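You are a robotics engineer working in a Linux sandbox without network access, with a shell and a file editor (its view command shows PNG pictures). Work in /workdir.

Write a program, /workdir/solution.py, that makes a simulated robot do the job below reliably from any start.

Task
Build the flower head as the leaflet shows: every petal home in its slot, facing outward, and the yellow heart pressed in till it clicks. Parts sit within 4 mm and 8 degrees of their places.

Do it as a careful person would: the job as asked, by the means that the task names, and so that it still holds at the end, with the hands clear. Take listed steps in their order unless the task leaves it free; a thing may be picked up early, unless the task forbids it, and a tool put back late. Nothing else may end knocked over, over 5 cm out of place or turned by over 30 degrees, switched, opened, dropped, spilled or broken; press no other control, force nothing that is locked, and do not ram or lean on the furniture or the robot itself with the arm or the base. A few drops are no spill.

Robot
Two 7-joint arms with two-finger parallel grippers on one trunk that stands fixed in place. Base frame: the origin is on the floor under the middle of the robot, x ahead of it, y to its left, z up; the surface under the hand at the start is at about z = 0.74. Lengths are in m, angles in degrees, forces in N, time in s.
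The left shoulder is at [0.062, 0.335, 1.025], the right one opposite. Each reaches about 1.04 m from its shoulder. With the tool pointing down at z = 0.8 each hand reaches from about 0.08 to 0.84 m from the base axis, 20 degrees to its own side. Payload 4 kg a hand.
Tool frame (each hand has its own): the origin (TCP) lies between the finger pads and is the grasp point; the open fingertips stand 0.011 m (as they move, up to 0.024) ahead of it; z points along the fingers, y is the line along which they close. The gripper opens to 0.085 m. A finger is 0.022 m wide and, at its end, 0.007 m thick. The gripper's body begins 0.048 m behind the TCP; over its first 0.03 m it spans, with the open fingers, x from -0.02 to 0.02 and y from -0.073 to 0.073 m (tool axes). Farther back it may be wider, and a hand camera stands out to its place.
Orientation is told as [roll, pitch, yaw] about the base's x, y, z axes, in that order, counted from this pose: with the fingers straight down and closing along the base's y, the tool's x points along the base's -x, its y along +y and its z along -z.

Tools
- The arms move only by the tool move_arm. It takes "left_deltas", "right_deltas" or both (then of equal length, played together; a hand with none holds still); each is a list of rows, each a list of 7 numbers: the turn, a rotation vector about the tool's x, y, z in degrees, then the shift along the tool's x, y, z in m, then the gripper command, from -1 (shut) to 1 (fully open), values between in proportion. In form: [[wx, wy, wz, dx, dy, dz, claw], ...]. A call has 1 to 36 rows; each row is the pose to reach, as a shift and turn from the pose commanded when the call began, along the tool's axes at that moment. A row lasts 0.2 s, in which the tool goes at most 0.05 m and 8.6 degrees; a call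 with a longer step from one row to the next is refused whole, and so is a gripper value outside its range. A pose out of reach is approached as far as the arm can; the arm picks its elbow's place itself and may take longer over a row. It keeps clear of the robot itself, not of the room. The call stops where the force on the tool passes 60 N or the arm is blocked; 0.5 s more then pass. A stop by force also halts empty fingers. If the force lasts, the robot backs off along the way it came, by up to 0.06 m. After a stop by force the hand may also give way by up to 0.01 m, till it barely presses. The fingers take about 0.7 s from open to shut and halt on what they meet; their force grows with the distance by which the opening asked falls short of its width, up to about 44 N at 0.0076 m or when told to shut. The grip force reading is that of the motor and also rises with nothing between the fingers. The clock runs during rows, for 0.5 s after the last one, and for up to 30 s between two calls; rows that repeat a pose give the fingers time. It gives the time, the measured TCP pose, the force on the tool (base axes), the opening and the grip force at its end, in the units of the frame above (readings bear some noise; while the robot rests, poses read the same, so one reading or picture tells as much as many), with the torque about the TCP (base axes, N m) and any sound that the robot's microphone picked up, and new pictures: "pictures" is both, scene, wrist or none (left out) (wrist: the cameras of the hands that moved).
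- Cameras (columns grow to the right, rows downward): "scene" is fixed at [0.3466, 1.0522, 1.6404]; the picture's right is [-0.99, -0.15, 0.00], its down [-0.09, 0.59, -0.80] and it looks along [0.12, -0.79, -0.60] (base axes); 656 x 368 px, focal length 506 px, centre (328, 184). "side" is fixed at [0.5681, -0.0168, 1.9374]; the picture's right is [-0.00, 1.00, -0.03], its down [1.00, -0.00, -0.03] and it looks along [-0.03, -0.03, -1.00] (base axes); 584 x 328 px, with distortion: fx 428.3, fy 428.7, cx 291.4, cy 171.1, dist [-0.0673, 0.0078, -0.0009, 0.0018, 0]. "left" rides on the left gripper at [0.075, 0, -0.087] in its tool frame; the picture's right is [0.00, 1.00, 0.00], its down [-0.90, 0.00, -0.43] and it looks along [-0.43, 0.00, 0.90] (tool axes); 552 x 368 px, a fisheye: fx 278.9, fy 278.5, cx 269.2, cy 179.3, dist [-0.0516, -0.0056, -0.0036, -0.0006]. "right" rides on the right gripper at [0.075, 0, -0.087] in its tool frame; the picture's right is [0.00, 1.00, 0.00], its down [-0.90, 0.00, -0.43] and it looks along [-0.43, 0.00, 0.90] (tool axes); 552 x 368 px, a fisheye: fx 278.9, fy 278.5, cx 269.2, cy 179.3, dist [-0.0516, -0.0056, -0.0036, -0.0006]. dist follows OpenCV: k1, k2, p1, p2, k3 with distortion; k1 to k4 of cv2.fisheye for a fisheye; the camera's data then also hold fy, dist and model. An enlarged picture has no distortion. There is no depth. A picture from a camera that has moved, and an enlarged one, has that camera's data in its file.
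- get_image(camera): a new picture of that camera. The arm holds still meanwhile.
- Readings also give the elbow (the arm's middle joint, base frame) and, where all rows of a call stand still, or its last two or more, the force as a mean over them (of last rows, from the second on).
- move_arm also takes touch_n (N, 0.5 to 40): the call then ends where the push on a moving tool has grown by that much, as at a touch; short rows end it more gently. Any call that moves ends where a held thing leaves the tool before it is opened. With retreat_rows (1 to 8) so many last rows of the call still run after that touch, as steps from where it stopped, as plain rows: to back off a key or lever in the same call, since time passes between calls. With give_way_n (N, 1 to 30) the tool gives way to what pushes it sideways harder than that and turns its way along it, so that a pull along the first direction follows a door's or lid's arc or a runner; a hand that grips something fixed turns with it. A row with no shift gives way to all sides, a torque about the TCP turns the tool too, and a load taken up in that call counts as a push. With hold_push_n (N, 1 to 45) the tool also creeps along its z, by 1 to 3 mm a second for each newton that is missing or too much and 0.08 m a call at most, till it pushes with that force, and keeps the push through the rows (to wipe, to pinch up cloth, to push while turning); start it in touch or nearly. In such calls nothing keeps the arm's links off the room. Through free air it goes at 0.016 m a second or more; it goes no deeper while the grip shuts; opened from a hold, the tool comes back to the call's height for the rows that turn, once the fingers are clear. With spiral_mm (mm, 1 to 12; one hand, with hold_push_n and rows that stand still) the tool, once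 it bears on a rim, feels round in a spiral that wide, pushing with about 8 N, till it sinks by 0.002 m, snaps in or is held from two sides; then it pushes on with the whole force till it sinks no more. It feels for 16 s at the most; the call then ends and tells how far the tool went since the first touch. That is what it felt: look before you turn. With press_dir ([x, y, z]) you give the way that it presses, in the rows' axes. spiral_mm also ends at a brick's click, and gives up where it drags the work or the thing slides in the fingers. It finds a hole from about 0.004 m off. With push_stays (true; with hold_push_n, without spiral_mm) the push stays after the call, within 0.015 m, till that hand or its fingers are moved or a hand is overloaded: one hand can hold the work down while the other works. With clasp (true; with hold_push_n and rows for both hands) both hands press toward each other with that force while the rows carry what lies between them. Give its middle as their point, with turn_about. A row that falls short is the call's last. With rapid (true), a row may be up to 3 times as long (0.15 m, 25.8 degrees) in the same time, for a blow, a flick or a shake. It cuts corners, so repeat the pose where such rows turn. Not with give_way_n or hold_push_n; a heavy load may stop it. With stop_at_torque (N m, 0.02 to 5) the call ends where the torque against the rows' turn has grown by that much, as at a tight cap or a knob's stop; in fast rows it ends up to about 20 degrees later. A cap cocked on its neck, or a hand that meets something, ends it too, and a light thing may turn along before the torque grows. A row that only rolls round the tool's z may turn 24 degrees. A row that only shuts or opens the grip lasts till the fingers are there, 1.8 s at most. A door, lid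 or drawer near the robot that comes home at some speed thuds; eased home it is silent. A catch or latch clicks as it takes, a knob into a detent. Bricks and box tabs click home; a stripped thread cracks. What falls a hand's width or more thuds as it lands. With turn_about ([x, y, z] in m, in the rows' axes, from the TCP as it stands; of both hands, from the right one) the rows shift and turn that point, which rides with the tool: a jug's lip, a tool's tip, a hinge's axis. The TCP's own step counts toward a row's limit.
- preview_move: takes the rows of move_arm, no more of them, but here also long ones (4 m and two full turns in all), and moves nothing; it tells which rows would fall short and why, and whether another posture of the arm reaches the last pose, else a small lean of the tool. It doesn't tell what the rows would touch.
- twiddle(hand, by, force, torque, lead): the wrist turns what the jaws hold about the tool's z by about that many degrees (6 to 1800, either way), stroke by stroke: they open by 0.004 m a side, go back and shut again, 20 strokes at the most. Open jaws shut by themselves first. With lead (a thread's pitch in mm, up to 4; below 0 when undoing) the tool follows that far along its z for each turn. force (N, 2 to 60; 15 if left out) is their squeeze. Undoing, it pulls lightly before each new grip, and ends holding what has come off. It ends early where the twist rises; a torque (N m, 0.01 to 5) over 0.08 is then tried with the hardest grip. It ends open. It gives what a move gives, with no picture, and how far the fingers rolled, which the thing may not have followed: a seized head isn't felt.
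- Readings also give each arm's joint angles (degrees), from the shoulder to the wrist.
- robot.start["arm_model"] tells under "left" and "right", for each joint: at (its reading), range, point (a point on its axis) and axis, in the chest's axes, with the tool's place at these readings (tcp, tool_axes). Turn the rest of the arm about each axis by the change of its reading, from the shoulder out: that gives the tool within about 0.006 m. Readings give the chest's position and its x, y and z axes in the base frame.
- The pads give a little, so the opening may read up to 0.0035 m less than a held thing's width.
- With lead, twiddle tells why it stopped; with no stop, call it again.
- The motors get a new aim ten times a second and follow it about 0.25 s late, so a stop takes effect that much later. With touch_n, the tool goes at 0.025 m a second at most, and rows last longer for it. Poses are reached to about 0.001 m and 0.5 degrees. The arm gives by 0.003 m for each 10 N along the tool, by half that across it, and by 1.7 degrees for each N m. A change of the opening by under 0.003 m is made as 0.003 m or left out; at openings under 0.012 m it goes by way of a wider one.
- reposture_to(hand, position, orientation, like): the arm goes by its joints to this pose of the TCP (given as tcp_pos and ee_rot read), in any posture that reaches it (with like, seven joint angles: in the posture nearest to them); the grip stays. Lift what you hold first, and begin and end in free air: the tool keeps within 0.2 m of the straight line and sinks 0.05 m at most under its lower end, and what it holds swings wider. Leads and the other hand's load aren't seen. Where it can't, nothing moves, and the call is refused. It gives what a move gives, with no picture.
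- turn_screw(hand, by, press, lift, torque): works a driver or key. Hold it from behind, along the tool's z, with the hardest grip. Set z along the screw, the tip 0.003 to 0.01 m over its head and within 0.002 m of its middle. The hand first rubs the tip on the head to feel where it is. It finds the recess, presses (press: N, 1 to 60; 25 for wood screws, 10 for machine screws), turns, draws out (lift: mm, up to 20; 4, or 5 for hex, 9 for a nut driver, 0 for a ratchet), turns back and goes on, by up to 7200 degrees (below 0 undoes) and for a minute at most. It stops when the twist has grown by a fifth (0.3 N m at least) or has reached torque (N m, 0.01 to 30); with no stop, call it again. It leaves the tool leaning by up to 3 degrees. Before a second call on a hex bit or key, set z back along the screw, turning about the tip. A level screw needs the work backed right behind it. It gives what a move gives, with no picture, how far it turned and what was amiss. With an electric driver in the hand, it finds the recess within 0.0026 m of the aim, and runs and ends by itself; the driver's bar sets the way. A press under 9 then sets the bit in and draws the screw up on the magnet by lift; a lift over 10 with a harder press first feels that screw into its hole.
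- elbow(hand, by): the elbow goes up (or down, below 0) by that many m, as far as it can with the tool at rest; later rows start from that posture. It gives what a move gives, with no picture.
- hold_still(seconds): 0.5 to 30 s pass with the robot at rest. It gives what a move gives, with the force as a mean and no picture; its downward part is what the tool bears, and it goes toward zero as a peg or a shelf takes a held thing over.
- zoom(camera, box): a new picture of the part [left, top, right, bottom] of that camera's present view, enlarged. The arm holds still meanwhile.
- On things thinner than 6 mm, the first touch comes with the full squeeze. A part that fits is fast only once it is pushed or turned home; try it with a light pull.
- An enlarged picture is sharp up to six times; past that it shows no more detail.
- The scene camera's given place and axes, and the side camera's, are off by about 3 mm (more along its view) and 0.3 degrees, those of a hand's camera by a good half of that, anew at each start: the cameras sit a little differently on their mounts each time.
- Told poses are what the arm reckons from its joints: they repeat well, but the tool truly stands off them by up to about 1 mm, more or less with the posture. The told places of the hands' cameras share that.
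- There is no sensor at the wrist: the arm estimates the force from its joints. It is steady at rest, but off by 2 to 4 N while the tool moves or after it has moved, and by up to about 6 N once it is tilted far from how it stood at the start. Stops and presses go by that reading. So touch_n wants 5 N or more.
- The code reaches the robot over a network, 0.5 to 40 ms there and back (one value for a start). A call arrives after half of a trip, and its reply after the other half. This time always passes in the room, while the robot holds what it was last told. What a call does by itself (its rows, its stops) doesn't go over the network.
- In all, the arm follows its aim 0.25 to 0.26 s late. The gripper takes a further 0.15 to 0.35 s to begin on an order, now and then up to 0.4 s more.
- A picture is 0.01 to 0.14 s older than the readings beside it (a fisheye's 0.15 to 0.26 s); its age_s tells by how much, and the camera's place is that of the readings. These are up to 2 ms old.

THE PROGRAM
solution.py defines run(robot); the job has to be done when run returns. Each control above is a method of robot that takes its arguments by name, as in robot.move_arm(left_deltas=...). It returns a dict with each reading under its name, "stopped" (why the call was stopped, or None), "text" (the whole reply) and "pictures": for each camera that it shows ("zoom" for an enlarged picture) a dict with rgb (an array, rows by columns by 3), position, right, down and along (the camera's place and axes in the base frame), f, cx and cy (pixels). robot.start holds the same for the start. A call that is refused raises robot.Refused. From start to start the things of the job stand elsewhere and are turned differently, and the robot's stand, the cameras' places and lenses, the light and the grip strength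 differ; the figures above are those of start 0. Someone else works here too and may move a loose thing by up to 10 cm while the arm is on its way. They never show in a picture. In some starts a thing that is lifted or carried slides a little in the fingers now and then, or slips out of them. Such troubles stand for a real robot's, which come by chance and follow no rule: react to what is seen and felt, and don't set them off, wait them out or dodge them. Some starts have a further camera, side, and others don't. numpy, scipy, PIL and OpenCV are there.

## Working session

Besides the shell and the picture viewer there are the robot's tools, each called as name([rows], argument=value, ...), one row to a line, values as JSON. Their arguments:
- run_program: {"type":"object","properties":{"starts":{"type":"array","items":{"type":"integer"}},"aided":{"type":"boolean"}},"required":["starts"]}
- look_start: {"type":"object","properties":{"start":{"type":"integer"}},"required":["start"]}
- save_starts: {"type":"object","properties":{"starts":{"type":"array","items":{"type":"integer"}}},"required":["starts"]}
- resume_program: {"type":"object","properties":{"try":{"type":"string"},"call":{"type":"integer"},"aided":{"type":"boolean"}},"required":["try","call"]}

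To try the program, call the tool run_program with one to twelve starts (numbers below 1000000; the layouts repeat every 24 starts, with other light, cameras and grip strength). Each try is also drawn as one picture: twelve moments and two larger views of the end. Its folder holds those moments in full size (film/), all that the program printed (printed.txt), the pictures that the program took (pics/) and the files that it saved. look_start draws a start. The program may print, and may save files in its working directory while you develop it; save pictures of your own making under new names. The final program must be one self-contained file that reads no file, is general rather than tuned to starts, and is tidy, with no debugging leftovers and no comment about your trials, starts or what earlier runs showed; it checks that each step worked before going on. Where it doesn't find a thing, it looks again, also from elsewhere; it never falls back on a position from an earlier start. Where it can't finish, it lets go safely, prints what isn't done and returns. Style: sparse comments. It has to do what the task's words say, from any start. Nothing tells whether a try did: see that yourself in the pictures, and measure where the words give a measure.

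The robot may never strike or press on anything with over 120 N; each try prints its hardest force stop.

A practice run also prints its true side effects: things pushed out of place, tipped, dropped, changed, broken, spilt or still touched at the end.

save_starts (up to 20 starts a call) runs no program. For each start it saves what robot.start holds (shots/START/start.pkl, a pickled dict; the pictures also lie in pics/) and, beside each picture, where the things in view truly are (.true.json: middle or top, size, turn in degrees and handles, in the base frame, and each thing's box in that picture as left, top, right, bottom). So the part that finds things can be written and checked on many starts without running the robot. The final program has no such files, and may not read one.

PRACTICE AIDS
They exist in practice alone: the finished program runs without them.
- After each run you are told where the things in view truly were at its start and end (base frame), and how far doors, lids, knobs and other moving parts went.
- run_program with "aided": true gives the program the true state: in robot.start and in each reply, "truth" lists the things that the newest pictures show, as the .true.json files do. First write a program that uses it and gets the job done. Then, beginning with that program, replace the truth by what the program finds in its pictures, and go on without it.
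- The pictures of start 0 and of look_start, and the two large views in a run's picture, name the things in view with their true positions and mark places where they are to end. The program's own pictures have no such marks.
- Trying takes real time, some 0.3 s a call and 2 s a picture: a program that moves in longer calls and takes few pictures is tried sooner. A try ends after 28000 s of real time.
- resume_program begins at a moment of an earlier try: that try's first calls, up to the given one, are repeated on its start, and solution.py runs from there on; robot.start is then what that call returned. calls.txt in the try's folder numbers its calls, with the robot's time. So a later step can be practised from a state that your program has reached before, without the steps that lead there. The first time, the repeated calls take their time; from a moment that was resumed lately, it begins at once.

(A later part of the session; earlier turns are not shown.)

```bash
cd /workdir; cat src/e_plans.py
```

```text
# ---------------------------------------------------------------- planning

HOVER, LOOK_BACK, CARRY_Z = 0.08, 0.055, 0.885
EASY_COST, GOOD_COST = 4, 7
APPROACH = [np.array([0, 0, -back]) for back in (0, 0.008, 0.018, 0.03, 0.045)]
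HOLDS = {  # width, its slack, half sizes of the face, depth of the grip (all mm), cost
    "block": (12.8, 3, (2, 9), 0, 0), "head": (42, 4, (0, 10), 6, 0),
    "tang": (5.5, 2.5, (4, 8), 0, 3), "blade": (3.5, 2.7, (6, 8), 6, 4), "tip": (0,)}
SKEWS = (((0, 0),), ((4, 0), (-4, 0), (8, 0), (-8, 0)),  # roll and twist of the tool, in tiers
         ((15, 0), (-15, 0), (28, 0), (-28, 0), (0, 20), (0, -20)))
RELEASES = ((0, 0), (-15, 0), (-30, 0), (20, 0), (-45, 0), (40, 0), (60, 0),  # pitch and roll
            (15, 45), (15, -45), (25, 80), (25, -80))


@dataclass(eq=False)
class Grip:
    """A direction from which to take a part, with the shifts of the tool that suit it."""
    hold: str
    lean: float
    skew: float
    taken: np.ndarray  # the tool in the part's frame before the fingers shut
    settled: np.ndarray  # and once they have squared the part up
    offsets: np.ndarray
    costs: np.ndarray

    @property
    def width(self):
        return HOLDS[self.hold][0] * MM

    @property
    def release(self):
        return round(self.width + {"block": 0.0042, "blade": 0.02}.get(self.hold, 0.007), 4)

    def fixed(self, settled):
        return replace(self, settled=settled, offsets=np.zeros((1, 3)), costs=np.zeros(1))


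@cache
def hold_frame(kind, hold):
    """The middle between the faces that the pads take; y runs across them."""
    if hold == "blade":
        inner, tip = table_of(BLADE_RIBS[kind])[-2:]
        x, _, z = tip - inner
        return shift(*tip) @ turn("YZ", np.degrees(np.arctan2(x, z)), 90) @ shift(z=-0.012)
    height, quarter = {"block": (10, 0), "head": (32, 0), "tang": (-6, 90)}[hold]
    return shift(z=height * MM) @ turn("z", quarter)


def grip_frame(kind, hold, lean, spin, flip, roll, twist):
    return (hold_frame(kind, hold) @ turn("ZY", spin, -lean) @ DOWN @ turn("XZ", roll, twist + flip)
            @ shift(z=HOLDS[hold][3] * MM - FINGERTIP))


@cache
def make_grip(kind, hold, lean, spin, flip, roll, twist):
    width, _, (half_x, half_z), _, cost = HOLDS[hold]
    taken = grip_frame(kind, hold, lean, spin, flip, roll, twist)
    settled = grip_frame(kind, hold, lean, spin, flip, 0, 0)
    offsets = grid(np.arange(-9, 9.1, 1.5), [0], np.arange(-3, 7.6, 1.5)).reshape(-1, 3) * MM
    face = grid(np.linspace(-half_x, half_x, 3), [0], np.linspace(-half_z, half_z, 10))
    face = apply(hold_frame(kind, hold), face.reshape(-1, 3) * MM)
    cloud = SHAPES[kind].cloud if kind == HEART else np.r_[SHAPES[kind].cloud, SHAPES[kind].neck]
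    x, y = cloud[:, 0] / MM, np.abs(cloud[:, 1]) / MM
    untouched = cloud[{"block": (x > 3.2) & (y > 5.5), "head": y < 0, "tang": x > 3.2,
                       "blade": norm(cloud - face.mean(0), axis=1) > 0.022}[hold]]
    local = apply(inv(settled), face) - offsets[:, None]
    inside = np.minimum(0.011 - np.abs(local[..., 0]), FINGERTIP - local[..., 2])
    cover = np.clip(inside / (2.5 * MM), 0, 1).mean(1)
    room = np.minimum(gaps(settled, width * MM, untouched, offsets),
                      swept_gaps(taken, (width + 12) * MM, untouched, offsets, APPROACH))
    skew = abs(roll) + abs(twist)
    wanted = 0.5 if kind == SMALL else 0.62  # the inner ring has no room for a deep grip
    costs = (cost + skew / 6 + 0.5 * tightness(room, 0) + 6 * np.maximum(0, wanted - cover)
             + np.abs(offsets[:, 0]) * 20 * (1 + 5 * (hold in ("head", "blade"))))
    good = np.isfinite(costs) & (cover > (0.9 if hold == "blade" else 0.28))
    return Grip(hold, lean, skew, taken, settled, offsets[good], costs[good])


def grips_for(part, direct, skews):
    """The grips open to a part as it lies; direct ones also let it be seated at once."""
    erect = part.kind == HEART and abs(part.pose[2, 2]) > 0.9
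    holds = ["head" if part.kind == HEART else "block"]
    if not (direct or part.sunk or part.kind == HEART):
        holds += ["tang"] + ["blade"] * (skews is SKEWS[0])
    leans = range(-10, 51, 10) if direct else range(-180, 180, 15)
    spins = range(0, 360, 30) if erect else [0]
    flips = [0] if direct or erect else [0, 180]
    for *key, skew in product(holds, leans, spins, flips, skews):
        if tilt(part.pose @ grip_frame(part.kind, *key, *skew)) < 66:
            grip = make_grip(part.kind, *key, *skew)
            if len(grip.offsets):
                yield grip


@dataclass
class Taking:
    arm: Arm
    part: Thing
    grip: Grip
    opening: float
    costs: np.ndarray  # for each of the grip's offsets
    way_in: list  # shifts along the base's axes, from the hover down to the place to look from
    way_out: list
    direct: bool = True
    push: np.ndarray = None  # the fingers' way, where they only push the part

    @property
    def cost(self):
        return self.costs.min()

    @property
    def offset(self):
        return shift(*self.grip.offsets[self.costs.argmin()])

    @property
    def tool(self):
        return self.part.pose @ self.grip.taken @ self.offset


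def area(pose):
    return "area", *np.round(pose[:2, 3] / 0.06)


def waypoints(corners):
    """Points along a way with these corners."""
    return np.linspace(corners[:-1], corners[1:], 8).reshape(-1, 3)


def contacts(tree, points, reach=0.0025):
    """The share of the points that touch the tree's."""
    return np.isfinite(tree.query(points, distance_upper_bound=reach)[0]).mean(-1)


def cheapest(*takings):
    return min((t for t in takings if t and t.cost < np.inf), key=lambda t: t.cost, default=None)


class Planner:
    """Chooses hand, grip and destination in a given world."""

    def __init__(self, world, arms, failures=(), bold=False):
        self.world, self.arms, self.failures, self.bold = world, arms, failures, bold
        self.fixed = world.fixed_cloud()
        self.flower = np.concatenate([t.cloud for t in (world.hub, *world.seated.values())])
        self.spots = {}

    def cloud(self, without):
        loose = [] if self.bold else [t.cloud for t in self.world.loose if t is not without]
        return np.concatenate([self.fixed, self.flower, *loose])

    def later(self, part):
        """The planner for the time when only one seat is left for that part."""
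        world = copy(self.world)
        world.loose = [t for t in world.loose if t.kind > part.kind]
        world.seated = {(kind, index): world.seated_part(kind, index)
                        for kind in range(part.kind + 1) for index in range(RINGS[kind][0])}
        del world.seated[part.kind, (self.world.free_seats(part.kind) or [0])[0]]
        return Planner(world, self.arms)

    def takings(self, part, grips):
        cloud = self.cloud(part)
        cloud = cloud[norm(cloud - part.middle, axis=1) < 0.55]
        neighbours = [t.cloud for t in self.world.loose
                      if t is not part and norm(t.middle - part.middle) < 0.2]
        trees = cKDTree(self.flower), cKDTree(np.concatenate([np.zeros((1, 3)), *neighbours]))
        body = (part.cloud[part.shape.cloud[:, 2] > 0] if part.sunk else part.cloud)[::2]
        for grip in grips:
            tool = part.pose @ grip.taken
            back, free = -tool[:3, 2], UP * (0.022 if part.sunk else 0.008)
            for detour in (0, 0.06, 0.12):
                corner = back * max(LOOK_BACK, detour)
                way_in = [corner + UP * max(0, CARRY_Z - tool[2, 3] - corner[2]), corner,
                          back * LOOK_BACK]
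                corner = free + back * detour
                way_out = [free, corner, corner + UP * max(0.02, CARRY_Z - tool[2, 3] - corner[2])]
                costs = {arm: arm.reach(moved(tool, way_in[0]), tool, moved(tool, way_out[2]),
                                        care=PLANNING)[0] for arm in self.arms}
                if min(costs.values()) == np.inf:
                    break
                inward, outward = waypoints(way_in), waypoints(way_out)
                if (gaps(tool, 0.06, cloud, inward @ tool[:3, :3]).min() < 0.006
                        or gaps(tool, grip.width, cloud, outward @ tool[:3, :3]).min() < 0.002):
                    continue
                caught, covered = (contacts(tree, body + outward[:, None]).max() for tree in trees)
                if caught <= 1.5 * contacts(trees[0], body):
                    opening, fit_costs = self.opening(grip, tool, cloud)
                    for arm, cost in costs.items():
                        cost += 2.5 * (covered > 0) + self.setbacks(arm, part, grip)
                        total = fit_costs + cost
                        if total.min() < np.inf:
                            yield Taking(arm, part, grip, opening, total, way_in, way_out)
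                    break

    def way_inland(self, taking):
        """The way out, bent so that the part isn't lifted high over the table's edge."""
        tool, (free, corner, top) = taking.tool, taking.way_out
        held = replace(taking.part, pose=tool @ inv(taking.grip.settled @ taking.offset))
        middle, cloud, ways = held.middle + corner, self.cloud(taking.part), []
        for rise, length in product((0.02, 0.035, 0.055, 0.08), (0.05, 0.09, 0.13)):
            low = corner + UP * min(rise, top[2] - corner[2])
            for step in circle(length, 0, 12):
                gain = self.world.brink(middle) - self.world.brink(middle + step)
                ways.append((gain - 0.3 * rise - 0.2 * length, [low, low + step, top + step]))
        tree = cKDTree(cloud)
        for merit, way in sorted(ways, key=lambda entry: -entry[0]):
            steps = waypoints(way)
            if (merit > 0.01
                    and not contacts(tree, held.cloud[::2] + steps[:, None], 0.012).any()
                    and gaps(tool, taking.grip.width, cloud, steps @ tool[:3, :3]).min() > 0.007
                    and taking.arm.reach(moved(tool, taking.way_in[0]), tool,
                                         *(moved(tool, step) for step in way),
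                                         care=PLANNING)[0] < np.inf):
                return [free, corner, *way]
        return taking.way_out

    def setbacks(self, arm, part, grip):
        return sum(1 + (failed.arm is arm) + (failed.grip is grip)
                   for failed in self.failures if failed.grip.hold == grip.hold
                   and norm(failed.part.middle - part.middle) < 0.03)

    def opening(self, grip, tool, cloud):
        """The opening with which to come in, and the cost for each of the grip's offsets."""
        shut = np.minimum(floor_gaps(self.world, tool, grip.width, grip.offsets),
                          gaps(tool, grip.width, cloud, grip.offsets))
        choices = []
        askew = grip.skew > 10 or grip.hold == "blade"
        for spare, cost in [(0.024, 0)] if askew else ((0.016, 0), (0.008, 0.7)):
            width = grip.width + spare
            room = np.minimum.reduce([shut, swept_gaps(tool, width, cloud, grip.offsets, APPROACH),
                                      floor_gaps(self.world, tool, width, grip.offsets)])
            choices.append((width, tightness(room) + grip.costs + cost + (tilt(tool) / 55) ** 2))
        return min(choices, key=lambda choice: choice[1].min())

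    def placing_costs(self, arm, grip, pose, cloud):
        """The cost of lowering the part to that pose, letting go and backing off."""
        tool = pose @ grip.settled
        cost, _ = arm.reach(raised(tool, HOVER), tool, raised(backed(tool, 0.03), 0.06),
                            care=RUNNING if arm.held else PLANNING)
        if cost == np.inf or tilt(tool) > (75 if arm.held else 66):
            return np.full(len(grip.offsets), np.inf)
        rises = np.outer((0.012, 0.03, 0.055, HOVER), tool[2, :3])
        room = np.minimum.reduce([
            swept_gaps(tool, grip.width, cloud, grip.offsets, rises),
            swept_gaps(tool, grip.release, cloud, grip.offsets, APPROACH[:4]),
            floor_gaps(self.world, tool, grip.release, grip.offsets)])
        return cost + tightness(room, -MM if arm.held else MM) + (tilt(tool) / 35) ** 2

    def best_seat(self, arm, part, grip, costs):
        """Costs over the offsets, and the index and spin, of the seat that suits the grip best."""
        cloud, best = self.cloud(part), (np.full(len(costs), np.inf), None, None)
        cloud = cloud[(norm(cloud - self.world.hub.middle, axis=1) < 0.5) & (cloud[:, 2] > 0.8)]
        spins = range(0, 360, 24) if part.kind == HEART else [0]
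        options = []
        for index, spin in product(self.world.free_seats(part.kind), spins):
            pose = self.world.seat_pose(part.kind, index) @ turn("z", spin)
            tried = self.world.attempts[part.kind, index] / 2
            options.append((arm.reach(pose @ grip.settled)[0] + tried, tried, index, spin, pose))
        for cost, tried, index, spin, pose in sorted(options, key=lambda option: option[0])[:4]:
            if cost < np.inf:
                total = costs + tried + self.placing_costs(arm, grip, pose, cloud)
                if total.min() < best[0].min():
                    best = total, index, spin
        return best

    def direct_plan(self, part, tiers=2):
        def bound(taking):
            return taking.cost + (taking.grip.lean / 35) ** 2

        best = None
        for skews in SKEWS[:tiers]:
            for taking in sorted(self.takings(part, grips_for(part, True, skews)), key=bound):
                if best and bound(taking) > best.cost - 0.2:
                    break
                taking.costs = self.best_seat(taking.arm, part, taking.grip, taking.costs)[0]
                best = cheapest(best, taking)
            if best and best.cost < EASY_COST:
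                break
        return best

    def free_spots(self, part):
        """Places on the board where the part can lie, best those from which it can be seated."""
        if part in self.spots:
            return self.spots[part]
        world, shape = self.world, part.shape
        rest = shift(z=BOARD_Z) @ resting(part.kind, turn("y", LYING_PITCH[part.kind]))
        body = thin(apply(rest, shape.cloud) * [1, 1, 0], 0.008)
        handle = apply(rest, [[0, 0, 0.03 if part.kind == HEART else 0.008]]) * [1, 1, 0]
        others = [t.cloud for t in world.loose if t is not part]
        flat = cKDTree(thin(np.concatenate([self.fixed, *others]) * [1, 1, 0], 3 * MM))
        places = apply(world.board, grid(*(np.arange(0.03 - half, half - 0.02, 0.015)
                                           for half in BOARD_HALF), [0]).reshape(-1, 3))[:, :2]
        places = places[norm(places - world.hub.pose[:2, 3], axis=1) > 0.165]
        options = np.c_[np.repeat(places, 12, 0), np.tile(np.arange(12) * 30, len(places))]
        room = flat.query(placed(options, handle))[0][:, 0] - 0.014
        options, room = options[room > 0.006], room[room > 0.006]
        room = np.minimum(room, flat.query(placed(options, body))[0].min(1))
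        wrists = placed(options, np.array([[0.16, 0, 0]]))[:, 0]
        spans = np.min([norm((wrists - arm.shoulder)[:, :2], axis=1) for arm in self.arms], 0)
        from_hub = norm(placed(options, handle)[:, 0, :2] - world.hub.pose[:2, 3], axis=1)
        merit = (np.minimum(room, 0.016) * 120 - np.abs(spans - 0.42) * 5
                 - np.maximum(0, 0.2 - from_hub) * 30 + 3 * np.minimum(0, room - 0.003) / MM)
        later, found = self.later(part), []
        for _ in range(30):
            if sum(cost < 10 for cost, _ in found) >= 7 or not len(merit) or merit.max() < -8:
                break
            x, y, bearing = options[merit.argmax()]
            pose = shift(x, y) @ turn("z", bearing) @ rest
            plan = later.direct_plan(Thing(part.kind, pose), 1)
            found.append(((plan.cost if plan else 12) - merit.max() + 2, pose))
            merit[(norm(options[:, :2] - [x, y], axis=1) < 0.06)
                  & (np.cos(np.radians(options[:, 2] - bearing)) > 0.6)] = -np.inf
        self.spots[part] = sorted(found, key=lambda spot: spot[0])[:12]
        return self.spots[part]

    def best_spot(self, arm, part, grip, costs):
        """Costs over the offsets, the pose to let go in and the pose in which it will lie."""
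        cloud, best = self.cloud(part), (np.full(len(costs), np.inf), None, None)
        for (pitch, roll), (spot_cost, rest) in product(RELEASES, self.free_spots(part)):
            extra = spot_cost + abs(pitch) / 15 + abs(roll) / 20 + self.world.attempts[area(rest)]
            if costs.min() + extra >= best[0].min() or LYING_PITCH[part.kind] + pitch < 10:
                continue
            pivot = shift(*(part.shape.middle if pitch > 0 else (0, 0, -0.015)))
            pose = rest @ pivot @ turn("YZ", pitch, roll) @ inv(pivot)
            drop = BOARD_Z + MM - apply(pose, part.shape.cloud)[:, 2].min()
            floor = floor_gaps(self.world, pose @ grip.settled, grip.release, grip.offsets)
            pose = raised(pose, np.clip(4 * MM - floor[costs.argmin()], drop, drop + 0.015))
            total = costs + extra + self.placing_costs(arm, grip, pose, cloud)
            if total.min() < best[0].min():
                best = total, pose, rest
        return best

    def staging_plan(self, part):
        best = None
        for skews in SKEWS[:3 - part.sunk]:
            takings = sorted(self.takings(part, grips_for(part, False, skews)),
                             key=lambda taking: taking.cost)
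            for n, taking in enumerate(takings[:60]):
                if best and (n > 3 and best.cost < 10 or taking.cost > best.cost - 2):
                    break
                taking.costs = self.best_spot(taking.arm, part, taking.grip, taking.costs)[0]
                taking.direct = False
                best = cheapest(best, taking)
            if best and best.cost < 2 * GOOD_COST:
                break
        return best

    def shifts(self, part, cloud):
        """Shifts that are open to a lying part, each with a cost that is low if it can be taken."""
        world, body, ways = self.world, thin(part.cloud, 4 * MM), []
        trees = cKDTree(cloud), cKDTree(self.flower)
        handy = world.hub.middle[:2] + [[0, 0.27], [0, -0.27]]
        for way in np.r_[circle(0.02, 0, 12), circle(0.05, 0, 12)]:
            swept = body + np.linspace(0, way, 8)[:, None]
            rubs, pushes = (contacts(tree, swept) for tree in trees)
            off_board = world.off_board(swept).max(1)
            if pushes.max() <= pushes[0] and off_board[-1] < max(off_board[0], 0) + 0.005:
                distance = norm((part.middle + way)[:2] - handy, axis=1).min()
                ways.append((200 * rubs[1:].mean() + 100 * distance, way))
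        alone = Planner(world, self.arms, bold=True)
        for cost, way in sorted(ways, key=lambda entry: entry[0])[:10]:
            there = replace(part, pose=moved(part.pose, way))
            taking = cheapest(*alone.takings(there, grips_for(there, False, SKEWS[0])))
            yield cost + (taking.cost if taking else 20), way

    def stances(self, part, way):
        """Places for the shut fingertips behind the part, as grips."""
        outward, bearing = (np.degrees(np.arctan2(y, x))
                            for x, y, _ in (part.middle - self.world.hub.middle, way))
        for share, lean, spin in product((0.6, 0, 1), (0, 25, 50), (0, 180)):
            spot = apply(part.pose, share * part.shape.middle)
            tool = (shift(*spot) @ turn("ZYZ", outward, lean, bearing - outward + spin) @ DOWN
                    @ shift(z=-FINGERTIP))
            backs = np.outer(np.arange(-0.02, 0.09, 0.002), -unit(way)) @ tool[:3, :3]
            tool = raised(tool, 3 * MM - floor_gaps(self.world, tool, 0, backs).min())
            clear = swept_gaps(tool, 0, part.cloud, backs[10:], APPROACH) > 4 * MM
            if clear.any() and not clear[0]:
                taken = inv(part.pose) @ tool @ shift(*backs[10 + clear.argmax()])
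                costs = np.array([abs(share - 0.6) * 8])
                yield Grip("tip", 0, 0, taken, taken, np.zeros((1, 3)), costs)

    def pushing_plan(self, part):
        """Pushes a part that no grip suits to a better place."""
        if part.sunk or self.world.attempts["pushes"] > 8:
            return None
        cloud, plans = self.cloud(part), []
        for cost, way in self.shifts(part, cloud):
            push = way + 0.006 * unit(way)
            for taking in self.takings(part, self.stances(part, way)):
                tool = taking.tool
                if (gaps(tool, 0, cloud, np.linspace(0, push, 8) @ tool[:3, :3]).min() > 2 * MM
                        and taking.arm.reach(tool, raised(moved(tool, push), 0.03))[0] < np.inf):
                    plans.append(replace(taking, costs=taking.costs + cost, push=push))
        return cheapest(*plans)

    def clearing_plan(self):
        """Moves a later part away from where the flower's spread would shut it in."""
        for part in self.world.loose:
            reach = norm(part.cloud[:, :2] - self.world.hub.pose[:2, 3], axis=1).min()
            if part.kind > LARGE and not part.cleared and reach < 0.19:
                plan = self.later(part).direct_plan(part)
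                part.cleared = bool(plan) and plan.cost < GOOD_COST
                plan = not part.cleared and (self.staging_plan(part) or self.pushing_plan(part))
                if plan:
                    return plan
        return None

    def next_plan(self, kind):
        if kind == LARGE and (plan := self.clearing_plan()):
            return plan
        parts = sorted((t for t in self.world.loose if t.kind == kind), key=lambda t: t.sunk)
        best = None
        for part in parts:
            best = cheapest(best, self.direct_plan(part))
            if best and best.cost < EASY_COST:
                break
        if best and best.cost < GOOD_COST:
            return best
        return (cheapest(best, *map(self.staging_plan, parts))
                or cheapest(*map(self.pushing_plan, parts)))
```

```bash
cd /workdir; cat src/g_job.py
```

```text
# ---------------------------------------------------------------- the job

OUTLOOKS = ((-0.10, 0.08, 35), (0.03, 0.12, 38), (0.06, 0.36, 32), (-0.04, 0.48, 28),
            (-0.17, 0.42, 30), (-0.17, 0.22, 32))  # from the board's middle, and the lean
ENTRY, SHOW_HEIGHTS = 0.021, (0.13, 0.105, HOVER)
SLIDES = ((0, 0), (6, 2), (3, 12), (3, -12))  # of a held part: mm down, degrees about the pads
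TOUCH_N, PRESS_N, CLICK_N = 7, 14, (17, 25, 34)
HOME_MM, HOME_DEGREES = 3, 6.5


class Stuck(Exception):
    """There is no way left to go on."""


class Job(Rig):
    def __init__(self, robot):
        super().__init__(robot)
        self.surveys = self.setbacks = self.doubts = self.tries = self.misses = 0
        self.stale, self.calibrated, self.direct = True, False, True
        self.checked, self.failures = 0, []

    def planner(self, bold=False):
        return Planner(self.world, self.arms, self.failures, bold)

    def nearest_arm(self):
        return min(self.arms, key=lambda arm: norm(arm.tool[:3, 3] - self.world.hub.middle))

    def pictures(self, arm, poses, points=None, patient=True):
        """Views from those of the poses that the hand can get to."""
        views = []
        for pose in poses:
            with suppress(Setback):
                self.travel(arm, pose, patient=patient, opening=OPEN)
                views.append(self.look(arm, points))
        return views

    def close_ups(self, arm, thing, count=3):
        """Views of a thing from different sides."""
        spread = 0.08 if thing.kind == HUB else 0.05
        points = np.concatenate([thing.cloud + spread * way for way in (*np.eye(3), *-np.eye(3))])
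        views = []
        for hand, bearing in product((arm, self.partner(arm)), (0, 90, 180, 135, 45, -60)):
            if len(views) < count:
                pose = facing(thing.middle, (bearing + 9 * self.setbacks) * hand.side, 58, 0.32, 22)
                views += self.pictures(hand, [pose], points)
        return views

    def survey_views(self):
        """Pictures from over the whole table, from a little elsewhere each time."""
        views, n = [], self.surveys
        self.surveys += 1
        if not n:
            views = [self.view(arm, arm.lens) for arm in self.arms]
        board = find_board(views) if views else self.world.board
        middle = (np.mean(AREA_X), 0) if board is None else board[:2, 3]
        for arm in self.arms:
            self.park(self.partner(arm))
            views += self.pictures(arm, [
                upright(middle[0] + x + 0.02 * np.sin(2 * n),
                        middle[1] + (y + 0.04 * np.sin(3 * n)) * arm.side, 1.06, lean,
                        20 * np.sin(1.3 * n)) for x, y, lean in OUTLOOKS])
        return views

    def calibrate(self, views):
        """Finds from the hub how each hand's camera sits on its mount."""
        hub = self.world.hub
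        for arm in self.arms[::-1]:
            own = [view for view in views if view.mount is arm.mount and view.sees(hub.middle)]
            poses = [facing(hub.middle, 165 * arm.side, 76, 0.27, 12, spin * arm.side)
                     for spin in (75, 170, 265)]
            own += self.pictures(arm, poses, hub.cloud)
            self.world.fit_hub(own, mount=arm.mount)
        self.calibrated = True

    def survey(self):
        world, views = self.world, self.survey_views()
        if world.hub is None:
            world.board = find_board(views)
        if world.board is None:
            raise Setback("the board isn't in sight")
        if world.leaflet is None:
            world.leaflet = find_leaflet(views, world.board)
        world.hide_leaflet(views)
        if not (world.hub and world.fit_hub(best_views(views, world.hub.middle))
                or world.find_hub(views)):
            raise Setback("the hub isn't in sight")
        if not self.calibrated:
            self.calibrate(views)
        self.follow_up(world.find_parts(views))
        world.find_clutter(views)
        self.stale = bool(world.missing()) and self.surveys == 1

    def follow_up(self, unexplained):
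        """Takes a closer look at a few places where a missing part may lie."""
        visited = []
        for place, kinds in unexplained:
            kinds = [kind for kind in kinds if kind in self.world.missing()]
            known = [*visited, *(part.middle for part in self.world.loose)]
            if kinds and len(visited) < 3 and all(norm(place - other) > 0.03 for other in known):
                visited.append(place)
                arm = min(self.arms, key=lambda each: norm(each.shoulder - place))
                self.look_for(arm, Thing(kinds[0], shift(*place - SHAPES[kinds[0]].middle)), kinds)

    def look_for(self, arm, guess, kinds):
        """Lists the loose part that close-ups show about there; None if they show none."""
        world, views = self.world, self.close_ups(arm, guess)
        world.hide_leaflet(views)
        found = world.identify(views, guess.middle, kinds, world.things)
        if found:
            world.loose.append(found)
        return found

    def fetch(self, kind):
        plan = self.planner().next_plan(kind)
        if plan is None and self.doubts > 1:
            plan = self.planner(bold=True).next_plan(kind)
        if plan is None:
            self.doubts += 1
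            if self.doubts > 4:
                raise Stuck(f"no {NAMES[kind]} that can be taken is in sight")
            raise Setback(f"no {NAMES[kind]} to take")
        self.failures.append(plan)
        plan.way_out = self.planner().way_inland(plan)
        way_in = self.approach(plan)
        if plan.push is not None:
            return self.push(plan)
        self.pick(plan, way_in)
        self.failures.pop()
        self.direct, self.tries, self.doubts = plan.direct, 0, 0

    def approach(self, plan):
        """Brings the hand close to the part and measures its pose anew from there."""
        arm, part, grip, world = plan.arm, plan.part, plan.grip, self.world
        way_in = [moved(plan.tool, step) for step in plan.way_in]
        shifts = waypoints(plan.way_in) @ plan.tool[:3, :3]
        roomy = gaps(plan.tool, OPEN, self.planner().cloud(None), shifts).min() > 0.006
        self.travel(arm, way_in[0], plan.tool, moved(plan.tool, plan.way_out[-1]),
                    opening=OPEN if roomy else max(0.06, plan.opening))
        self.glide(arm, *way_in[1:], rest=1)
        seen = replace(part)
        score = world.fit_part(seen, [self.look(arm, part.cloud)], world.others(part),
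                               (6, 4, 3, 2, 1, 1), (4, 4, 1, 3, 3, 4))
        if score > 0.45 and norm(seen.middle - part.middle) < 0.009:
            part.pose = seen.pose
        elif self.planner().setbacks(arm, part, grip) < 5:
            self.glide(arm, *way_in[1::-1])
            raise Setback(f"the {NAMES[part.kind]} isn't where it was")
        return way_in

    def push(self, plan):
        arm, tool = plan.arm, plan.tool
        self.world.attempts["pushes"] += 1
        self.stale = True
        self.fingers(arm, 0)
        self.trim(arm, backed(tool, 0.04))
        self.move(arm, tool, step=0.005, touch_n=TOUCH_N)
        self.move(arm, moved(arm.aim, plan.push), step=0.004, touch_n=TOUCH_N)
        clear = moved(arm.aim, -0.004 * unit(plan.push))
        away = backed(clear, LOOK_BACK)
        self.glide(arm, clear, away, at_least(away, CARRY_Z), step=0.02)

    def pick(self, plan, way_in):
        arm, part, grip, tool = plan.arm, plan.part, plan.grip, plan.tool
        self.fingers(arm, plan.opening)
        self.trim(arm, backed(tool, 0.04))
        touched = self.move(arm, tool, step=0.005, touch_n=TOUCH_N + 2)
        if not touched or apart(arm.tool, tool)[0] < 4 * MM:
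            self.fingers(arm, grip.width - 2 * MM if part.sunk and grip.skew else 0)
        slack = HOLDS[grip.hold][1]
        if not -slack < (arm.width - grip.width) / MM < slack + grip.skew / 10:
            self.fingers(arm, plan.opening)
            self.move(arm, *way_in[::-1])
            raise Setback(f"the {NAMES[part.kind]} wasn't gripped")
        self.world.loose.remove(part)
        arm.held, arm.grip = part, grip.fixed(grip.settled @ plan.offset)
        part.sunk, start = False, arm.aim
        self.move(arm, moved(start, plan.way_out[0]), step=0.006)
        arm.opening = 0
        self.glide(arm, *(moved(start, step) for step in plan.way_out[1:]), step=0.02)

    def posts(self, arm, goal):
        """Places from which the other hand sees what this one holds, best those from its side."""
        watcher, part = self.partner(arm), arm.held
        target = np.r_[self.world.hub.middle[:2], round(part.pose[2, 3], 2)]
        lowered = arm.body(arm.nearest(goal, arm.joints))
        found = []
        for elevation, bearing in product((12, 26), (100, 135, 65)):
            post = facing(target, bearing * watcher.side, elevation, 0.35, 36)
            joints = watcher.reach(post)[1]
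            if joints is not None and ball_gap(watcher.body(joints), lowered) > 0.025:
                sight = unit(part.pose[:3, 3] - (post @ CAMERA)[:3, 3])
                end_on = abs(sight @ part.pose[:3, 0]) * (part.kind < HEART)
                moves = apart(post, watcher.aim)[0] > 0.02
                found.append((end_on ** 2 + elevation / 25 + 0.3 * moves, post))
        posts = [post for _, post in sorted(found, key=lambda entry: entry[0])]
        first = self.misses % 3
        return posts[first:] + posts[:first]

    def watch(self, arm, goal):
        """A view by the other hand of the held part and the hub under it."""
        watcher = self.partner(arm)
        points = np.r_[arm.held.cloud + 0.01 * UP, self.world.hub.middle + circle(0.06, 0)]
        for post in self.posts(arm, goal):
            if apart(post, watcher.aim)[0] < 0.02 and watcher.opening == OPEN:
                return self.look(watcher, points)
            for view in self.pictures(watcher, [post], points, patient=False):
                return view
        return None

    def register(self, view, part):
        """Brings the other hand's view in line with the hub; tells how far it may be off (mm)."""
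        pose, match = self.world.match_hub([view], [part], (2, 2, 2, 0.05, 0.05, 0.3), (3, 2, 1, 1),
                                           slop=0.01)
        if match.support < 0.6 or match.count < 25:
            return 1.5
        view.told = moved(view.told, self.world.hub.pose[:3, 3] - pose[:3, 3])
        return 0.4

    def look_down(self, arm, index):
        """A view of the held part and the hub, whose place it corrects; None if that has gone."""
        part, world = arm.held, self.world
        part.pose = arm.tool @ inv(arm.grip.settled)
        around = [apply(world.seat_pose(*slot), circle(0.035, 0, 8))
                  for slot in ((part.kind, index), (HEART, 0))]
        view = self.look(arm, np.concatenate([part.cloud, *around]))
        return view if world.fit_hub([view], [part]) else None

    def find_hub_again(self, arm):
        """Looks about for the hub without putting the held part down."""
        world, watcher = self.world, self.partner(arm)
        views = [self.look(arm), *self.pictures(watcher, [
            facing(world.hub.middle, bearing * watcher.side, 42, 0.42, 25)
            for bearing in (135, 100, 65)], patient=False)]
        world.hide_leaflet(views)
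        for view in views:
            view.clear &= 1 - grow(view.draw(arm.held), 2)
        before = world.hub.pose
        if not (world.fit_hub(views) or world.find_hub(views)):
            raise Setback("the hub isn't in sight")
        distance, angle = apart(before, world.hub.pose)
        if distance > 5 * MM or angle > 4:
            raise Setback("the hub has been moved")

    def inspect(self, arm, index, goal):
        """Measures the hub's place and how the part sits in the fingers; False if it can't."""
        part, own = arm.held, self.look_down(arm, index)
        if own is None:
            self.find_hub_again(arm)
            own = self.look(arm, part.cloud)
        side = self.watch(arm, goal)
        views, slop = ([own, side], (0.3, self.register(side, part))) if side else ([own], 0.3)
        best, best_support = None, 0.65 - 0.05 * self.misses
        leeway = (5, 2, 5, 12, 15, 12) if part.kind == HEART else (5, 0.3, 5, 0.7, 15, 0.7)
        for slide, pitch in SLIDES:
            seen = replace(part, held=True, pose=raised(part.pose, -slide * MM) @ turn("y", pitch))
            match = fit(seen, views, self.world.things, leeway, (8, 6, 4, 3, 2, 1, 1),
                        arm.tool[:3, :3], slop)
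            if match.support > best_support and match.count > 20:
                best, best_support = seen, match.support + 0.03
            if best_support > 0.93:
                break
        if best:
            arm.grip = arm.grip.fixed(inv(best.pose) @ arm.tool)
        return best is not None or self.misses > 5

    def seat_tool(self, arm, index, spin):
        return self.world.seat_pose(arm.held.kind, index) @ turn("z", spin) @ arm.grip.settled

    def choose_seat(self, arm):
        _, index, spin = self.planner().best_seat(arm, arm.held, arm.grip, np.zeros(1))
        return None if index is None else (index, spin)

    def deliver(self, arm):
        world, kind = self.world, arm.held.kind
        self.tries += 1
        if self.tries > 9 or self.misses > 12:
            raise Stuck(f"a {NAMES[kind]} won't go in")
        choice = self.direct and self.tries < 5 and self.choose_seat(arm)
        if not choice:
            return self.lay_down(arm)
        slot = kind, choice[0]
        world.attempts[slot] += 1
        if not self.try_seat(arm, *choice):
            self.misses += 1
            return None
        world.seated[slot] = world.seated_part(*slot)
        self.let_go(arm)
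        view = self.look(arm, np.r_[world.seated[slot].cloud, world.hub.middle + circle(0.04, 0)])
        self.confirm(arm, [slot], [view])
        self.setbacks = self.misses = 0

    def try_seat(self, arm, index, spin):
        tool = self.seat_tool(arm, index, spin)
        height = next((h for h in SHOW_HEIGHTS if arm.reach(raised(tool, h), tool)[0] < 5), HOVER)
        self.travel(arm, raised(tool, height), tool)
        if not self.inspect(arm, index, tool):
            self.direct = self.tries < 2
            return False
        tool, planner = self.seat_tool(arm, index, spin), self.planner()
        if planner.placing_costs(arm, arm.grip, tool @ inv(arm.grip.settled),
                                 planner.cloud(None))[0] == np.inf:
            return False
        self.glide(arm, raised(tool, height - 0.02), raised(tool, ENTRY), step=0.025, rest=1)
        near = self.look_down(arm, index)
        if (near or self.misses) and self.insert(arm, index, spin):
            return True
        self.glide(arm, raised(arm.aim, 0.02), raised(arm.aim, 0.05), step=0.01)
        return False

    def insert(self, arm, index, spin):
        """Feels the tang into its slot and pushes it home; False where it doesn't go."""
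        tool = self.seat_tool(arm, index, spin)

        def height():
            return arm.tool[2, 3] - tool[2, 3]

        self.clicked = False
        self.trim(arm, raised(tool, ENTRY - 0.002))
        self.move(arm, raised(tool, 0.005), step=0.002, touch_n=TOUCH_N)
        if height() > 0.011 and self.misses > 2:
            self.move(arm, arm.aim, rest=2, hold_push_n=9, spiral_mm=3,
                      press_dir=(-tool[2, :3]).tolist())
        if height() > 0.011:
            return False
        if arm.held.kind == HEART:
            self.press_till_click(arm)
            return True
        self.press(arm, PRESS_N)
        return abs(height()) < 0.0035

    def press(self, arm, force):
        self.move(arm, raised(arm.aim, -0.008 - force * 0.8 * MM), step=0.002, touch_n=force)

    def press_till_click(self, arm):
        for force in CLICK_N:
            if not self.clicked:
                self.press(arm, force)

    def press_from_above(self):
        """Pushes on the heart's top with shut fingers."""
        self.world.attempts["presses"] += 1
        self.checked = HEART
        arm, (x, y, z) = self.nearest_arm(), self.world.seated[HEART, 0].cloud.T
        tool = upright(x.mean(), y.mean(), z.max() + FINGERTIP + 0.012)
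        self.travel(arm, raised(tool, 0.03), tool)
        self.fingers(arm, 0)
        self.move(arm, raised(tool, -0.015), step=0.003, touch_n=TOUCH_N)
        self.press_till_click(arm)
        self.glide(arm, raised(tool, 0.05), step=0.02)

    def is_home(self, slot, views):
        world, thing = self.world, self.world.seated[slot]
        seen, play = replace(thing), 1 if thing.kind == HEART else 5
        score = world.fit_part(seen, views, world.others(thing), (4, 3, 2, 1),
                               (3, 3, 3, play, play, 4))
        distance, angle = apart(seen.pose, thing.pose)
        return (score > 0.35 and distance < HOME_MM * MM
                and (angle < HOME_DEGREES or thing.kind == HEART))

    def confirm(self, arm, slots, views):
        """Checks that these seats are filled, with a closer look where that is in doubt."""
        world = self.world
        world.fit_hub(views)
        for slot in slots:
            if not self.is_home(slot, views):
                closer = self.close_ups(arm, world.seated[slot])
                if not (world.fit_hub(closer) or self.is_home(slot, closer)):
                    world.find_hub(closer)
                if not self.is_home(slot, closer):
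                    del world.seated[slot]
                    self.checked = min(self.checked, slot[0])
                    raise Setback(f"a {NAMES[slot[0]]} isn't home")

    def check_rings(self, count):
        """Looks the flower over once a ring is full."""
        arm = self.nearest_arm()
        self.confirm(arm, list(self.world.seated), self.close_ups(arm, self.world.hub))
        self.checked = count

    def let_go(self, arm):
        arm.held, gripped = None, arm.width
        for extra in (0, 3.5, 7, 11):  # petals on both sides can keep the fingers from parting
            self.fingers(arm, max(arm.grip.release, gripped + 3.5 * MM) + extra * MM)
            if arm.width > gripped + 2 * MM:
                break
        away = backed(arm.aim, 0.03)
        self.glide(arm, away, raised(away, 0.06), step=0.015)
        self.fingers(arm, OPEN)

    def lay_down(self, arm):
        part, world = arm.held, self.world
        _, pose, rest = self.planner().best_spot(arm, part, arm.grip, np.zeros(1))
        if pose is None:
            raise Setback(f"no room to lay the {NAMES[part.kind]} down")
        tool = pose @ arm.grip.settled
        world.attempts[area(rest)] += 1
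        self.travel(arm, raised(tool, HOVER), tool)
        world.attempts[area(rest)] -= 1
        self.glide(arm, raised(tool, 0.02), step=0.02)
        self.move(arm, tool, step=0.003, touch_n=TOUCH_N)
        self.let_go(arm)
        part.pose = rest
        found = self.look_for(arm, part, [part.kind])
        if found is None:
            raise Setback(f"the {NAMES[part.kind]} isn't where it was laid")
        found.cleared = True

    def step(self):
        """Does the next thing that is due; False once the flower is whole."""
        holder = next((arm for arm in self.arms if arm.held), None)
        due = next((kind for kind in range(len(RINGS)) if self.world.free_seats(kind)), len(RINGS))
        if holder:
            self.deliver(holder)
        elif self.stale:
            self.survey()
        elif self.checked < due:
            self.check_rings(due)
        elif due < len(RINGS):
            self.fetch(due)
        elif not self.clicked and self.world.attempts["presses"] < 2:
            self.press_from_above()
        else:
            return False
        return True

    def work(self):
        for _ in range(200):
            try:
                if not self.step():
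                    return
            except (Setback, self.robot.Refused, ValueError) as setback:
                print(f"Setback: {setback}.")
                self.setbacks += 1
                self.stale |= not isinstance(setback, NoWay) or self.setbacks % 3 == 0
                if self.setbacks > 10:
                    raise Stuck("too many setbacks in a row") from setback
        raise Stuck("too many steps")

    def withdraw(self):
        """Puts down what is still held and takes the hands out of the way."""
        for arm in self.arms:
            with suppress(Setback, self.robot.Refused):
                if arm.held:
                    self.lay_down(arm)
            with suppress(Setback, self.robot.Refused):
                if arm.held:
                    self.move(arm, raised(arm.aim, BOARD_Z - arm.aim[2, 3]), step=0.005, touch_n=5)
                    self.let_go(arm)
        for arm in self.arms * 2:
            with suppress(Setback, self.robot.Refused):
                self.park(arm)


def run(robot):
    job = Job(robot)
    try:
        job.work()
        print("The flower head is built." if job.clicked else
              "All parts are in, but the heart wasn't heard to click.")
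    except Exception as reason:
        missing = {NAMES[kind]: len(job.world.free_seats(kind)) for kind in range(len(RINGS))}
        print(f"Not finished: {reason}. Seats still empty: {missing}.")
    finally:
        job.withdraw()
```

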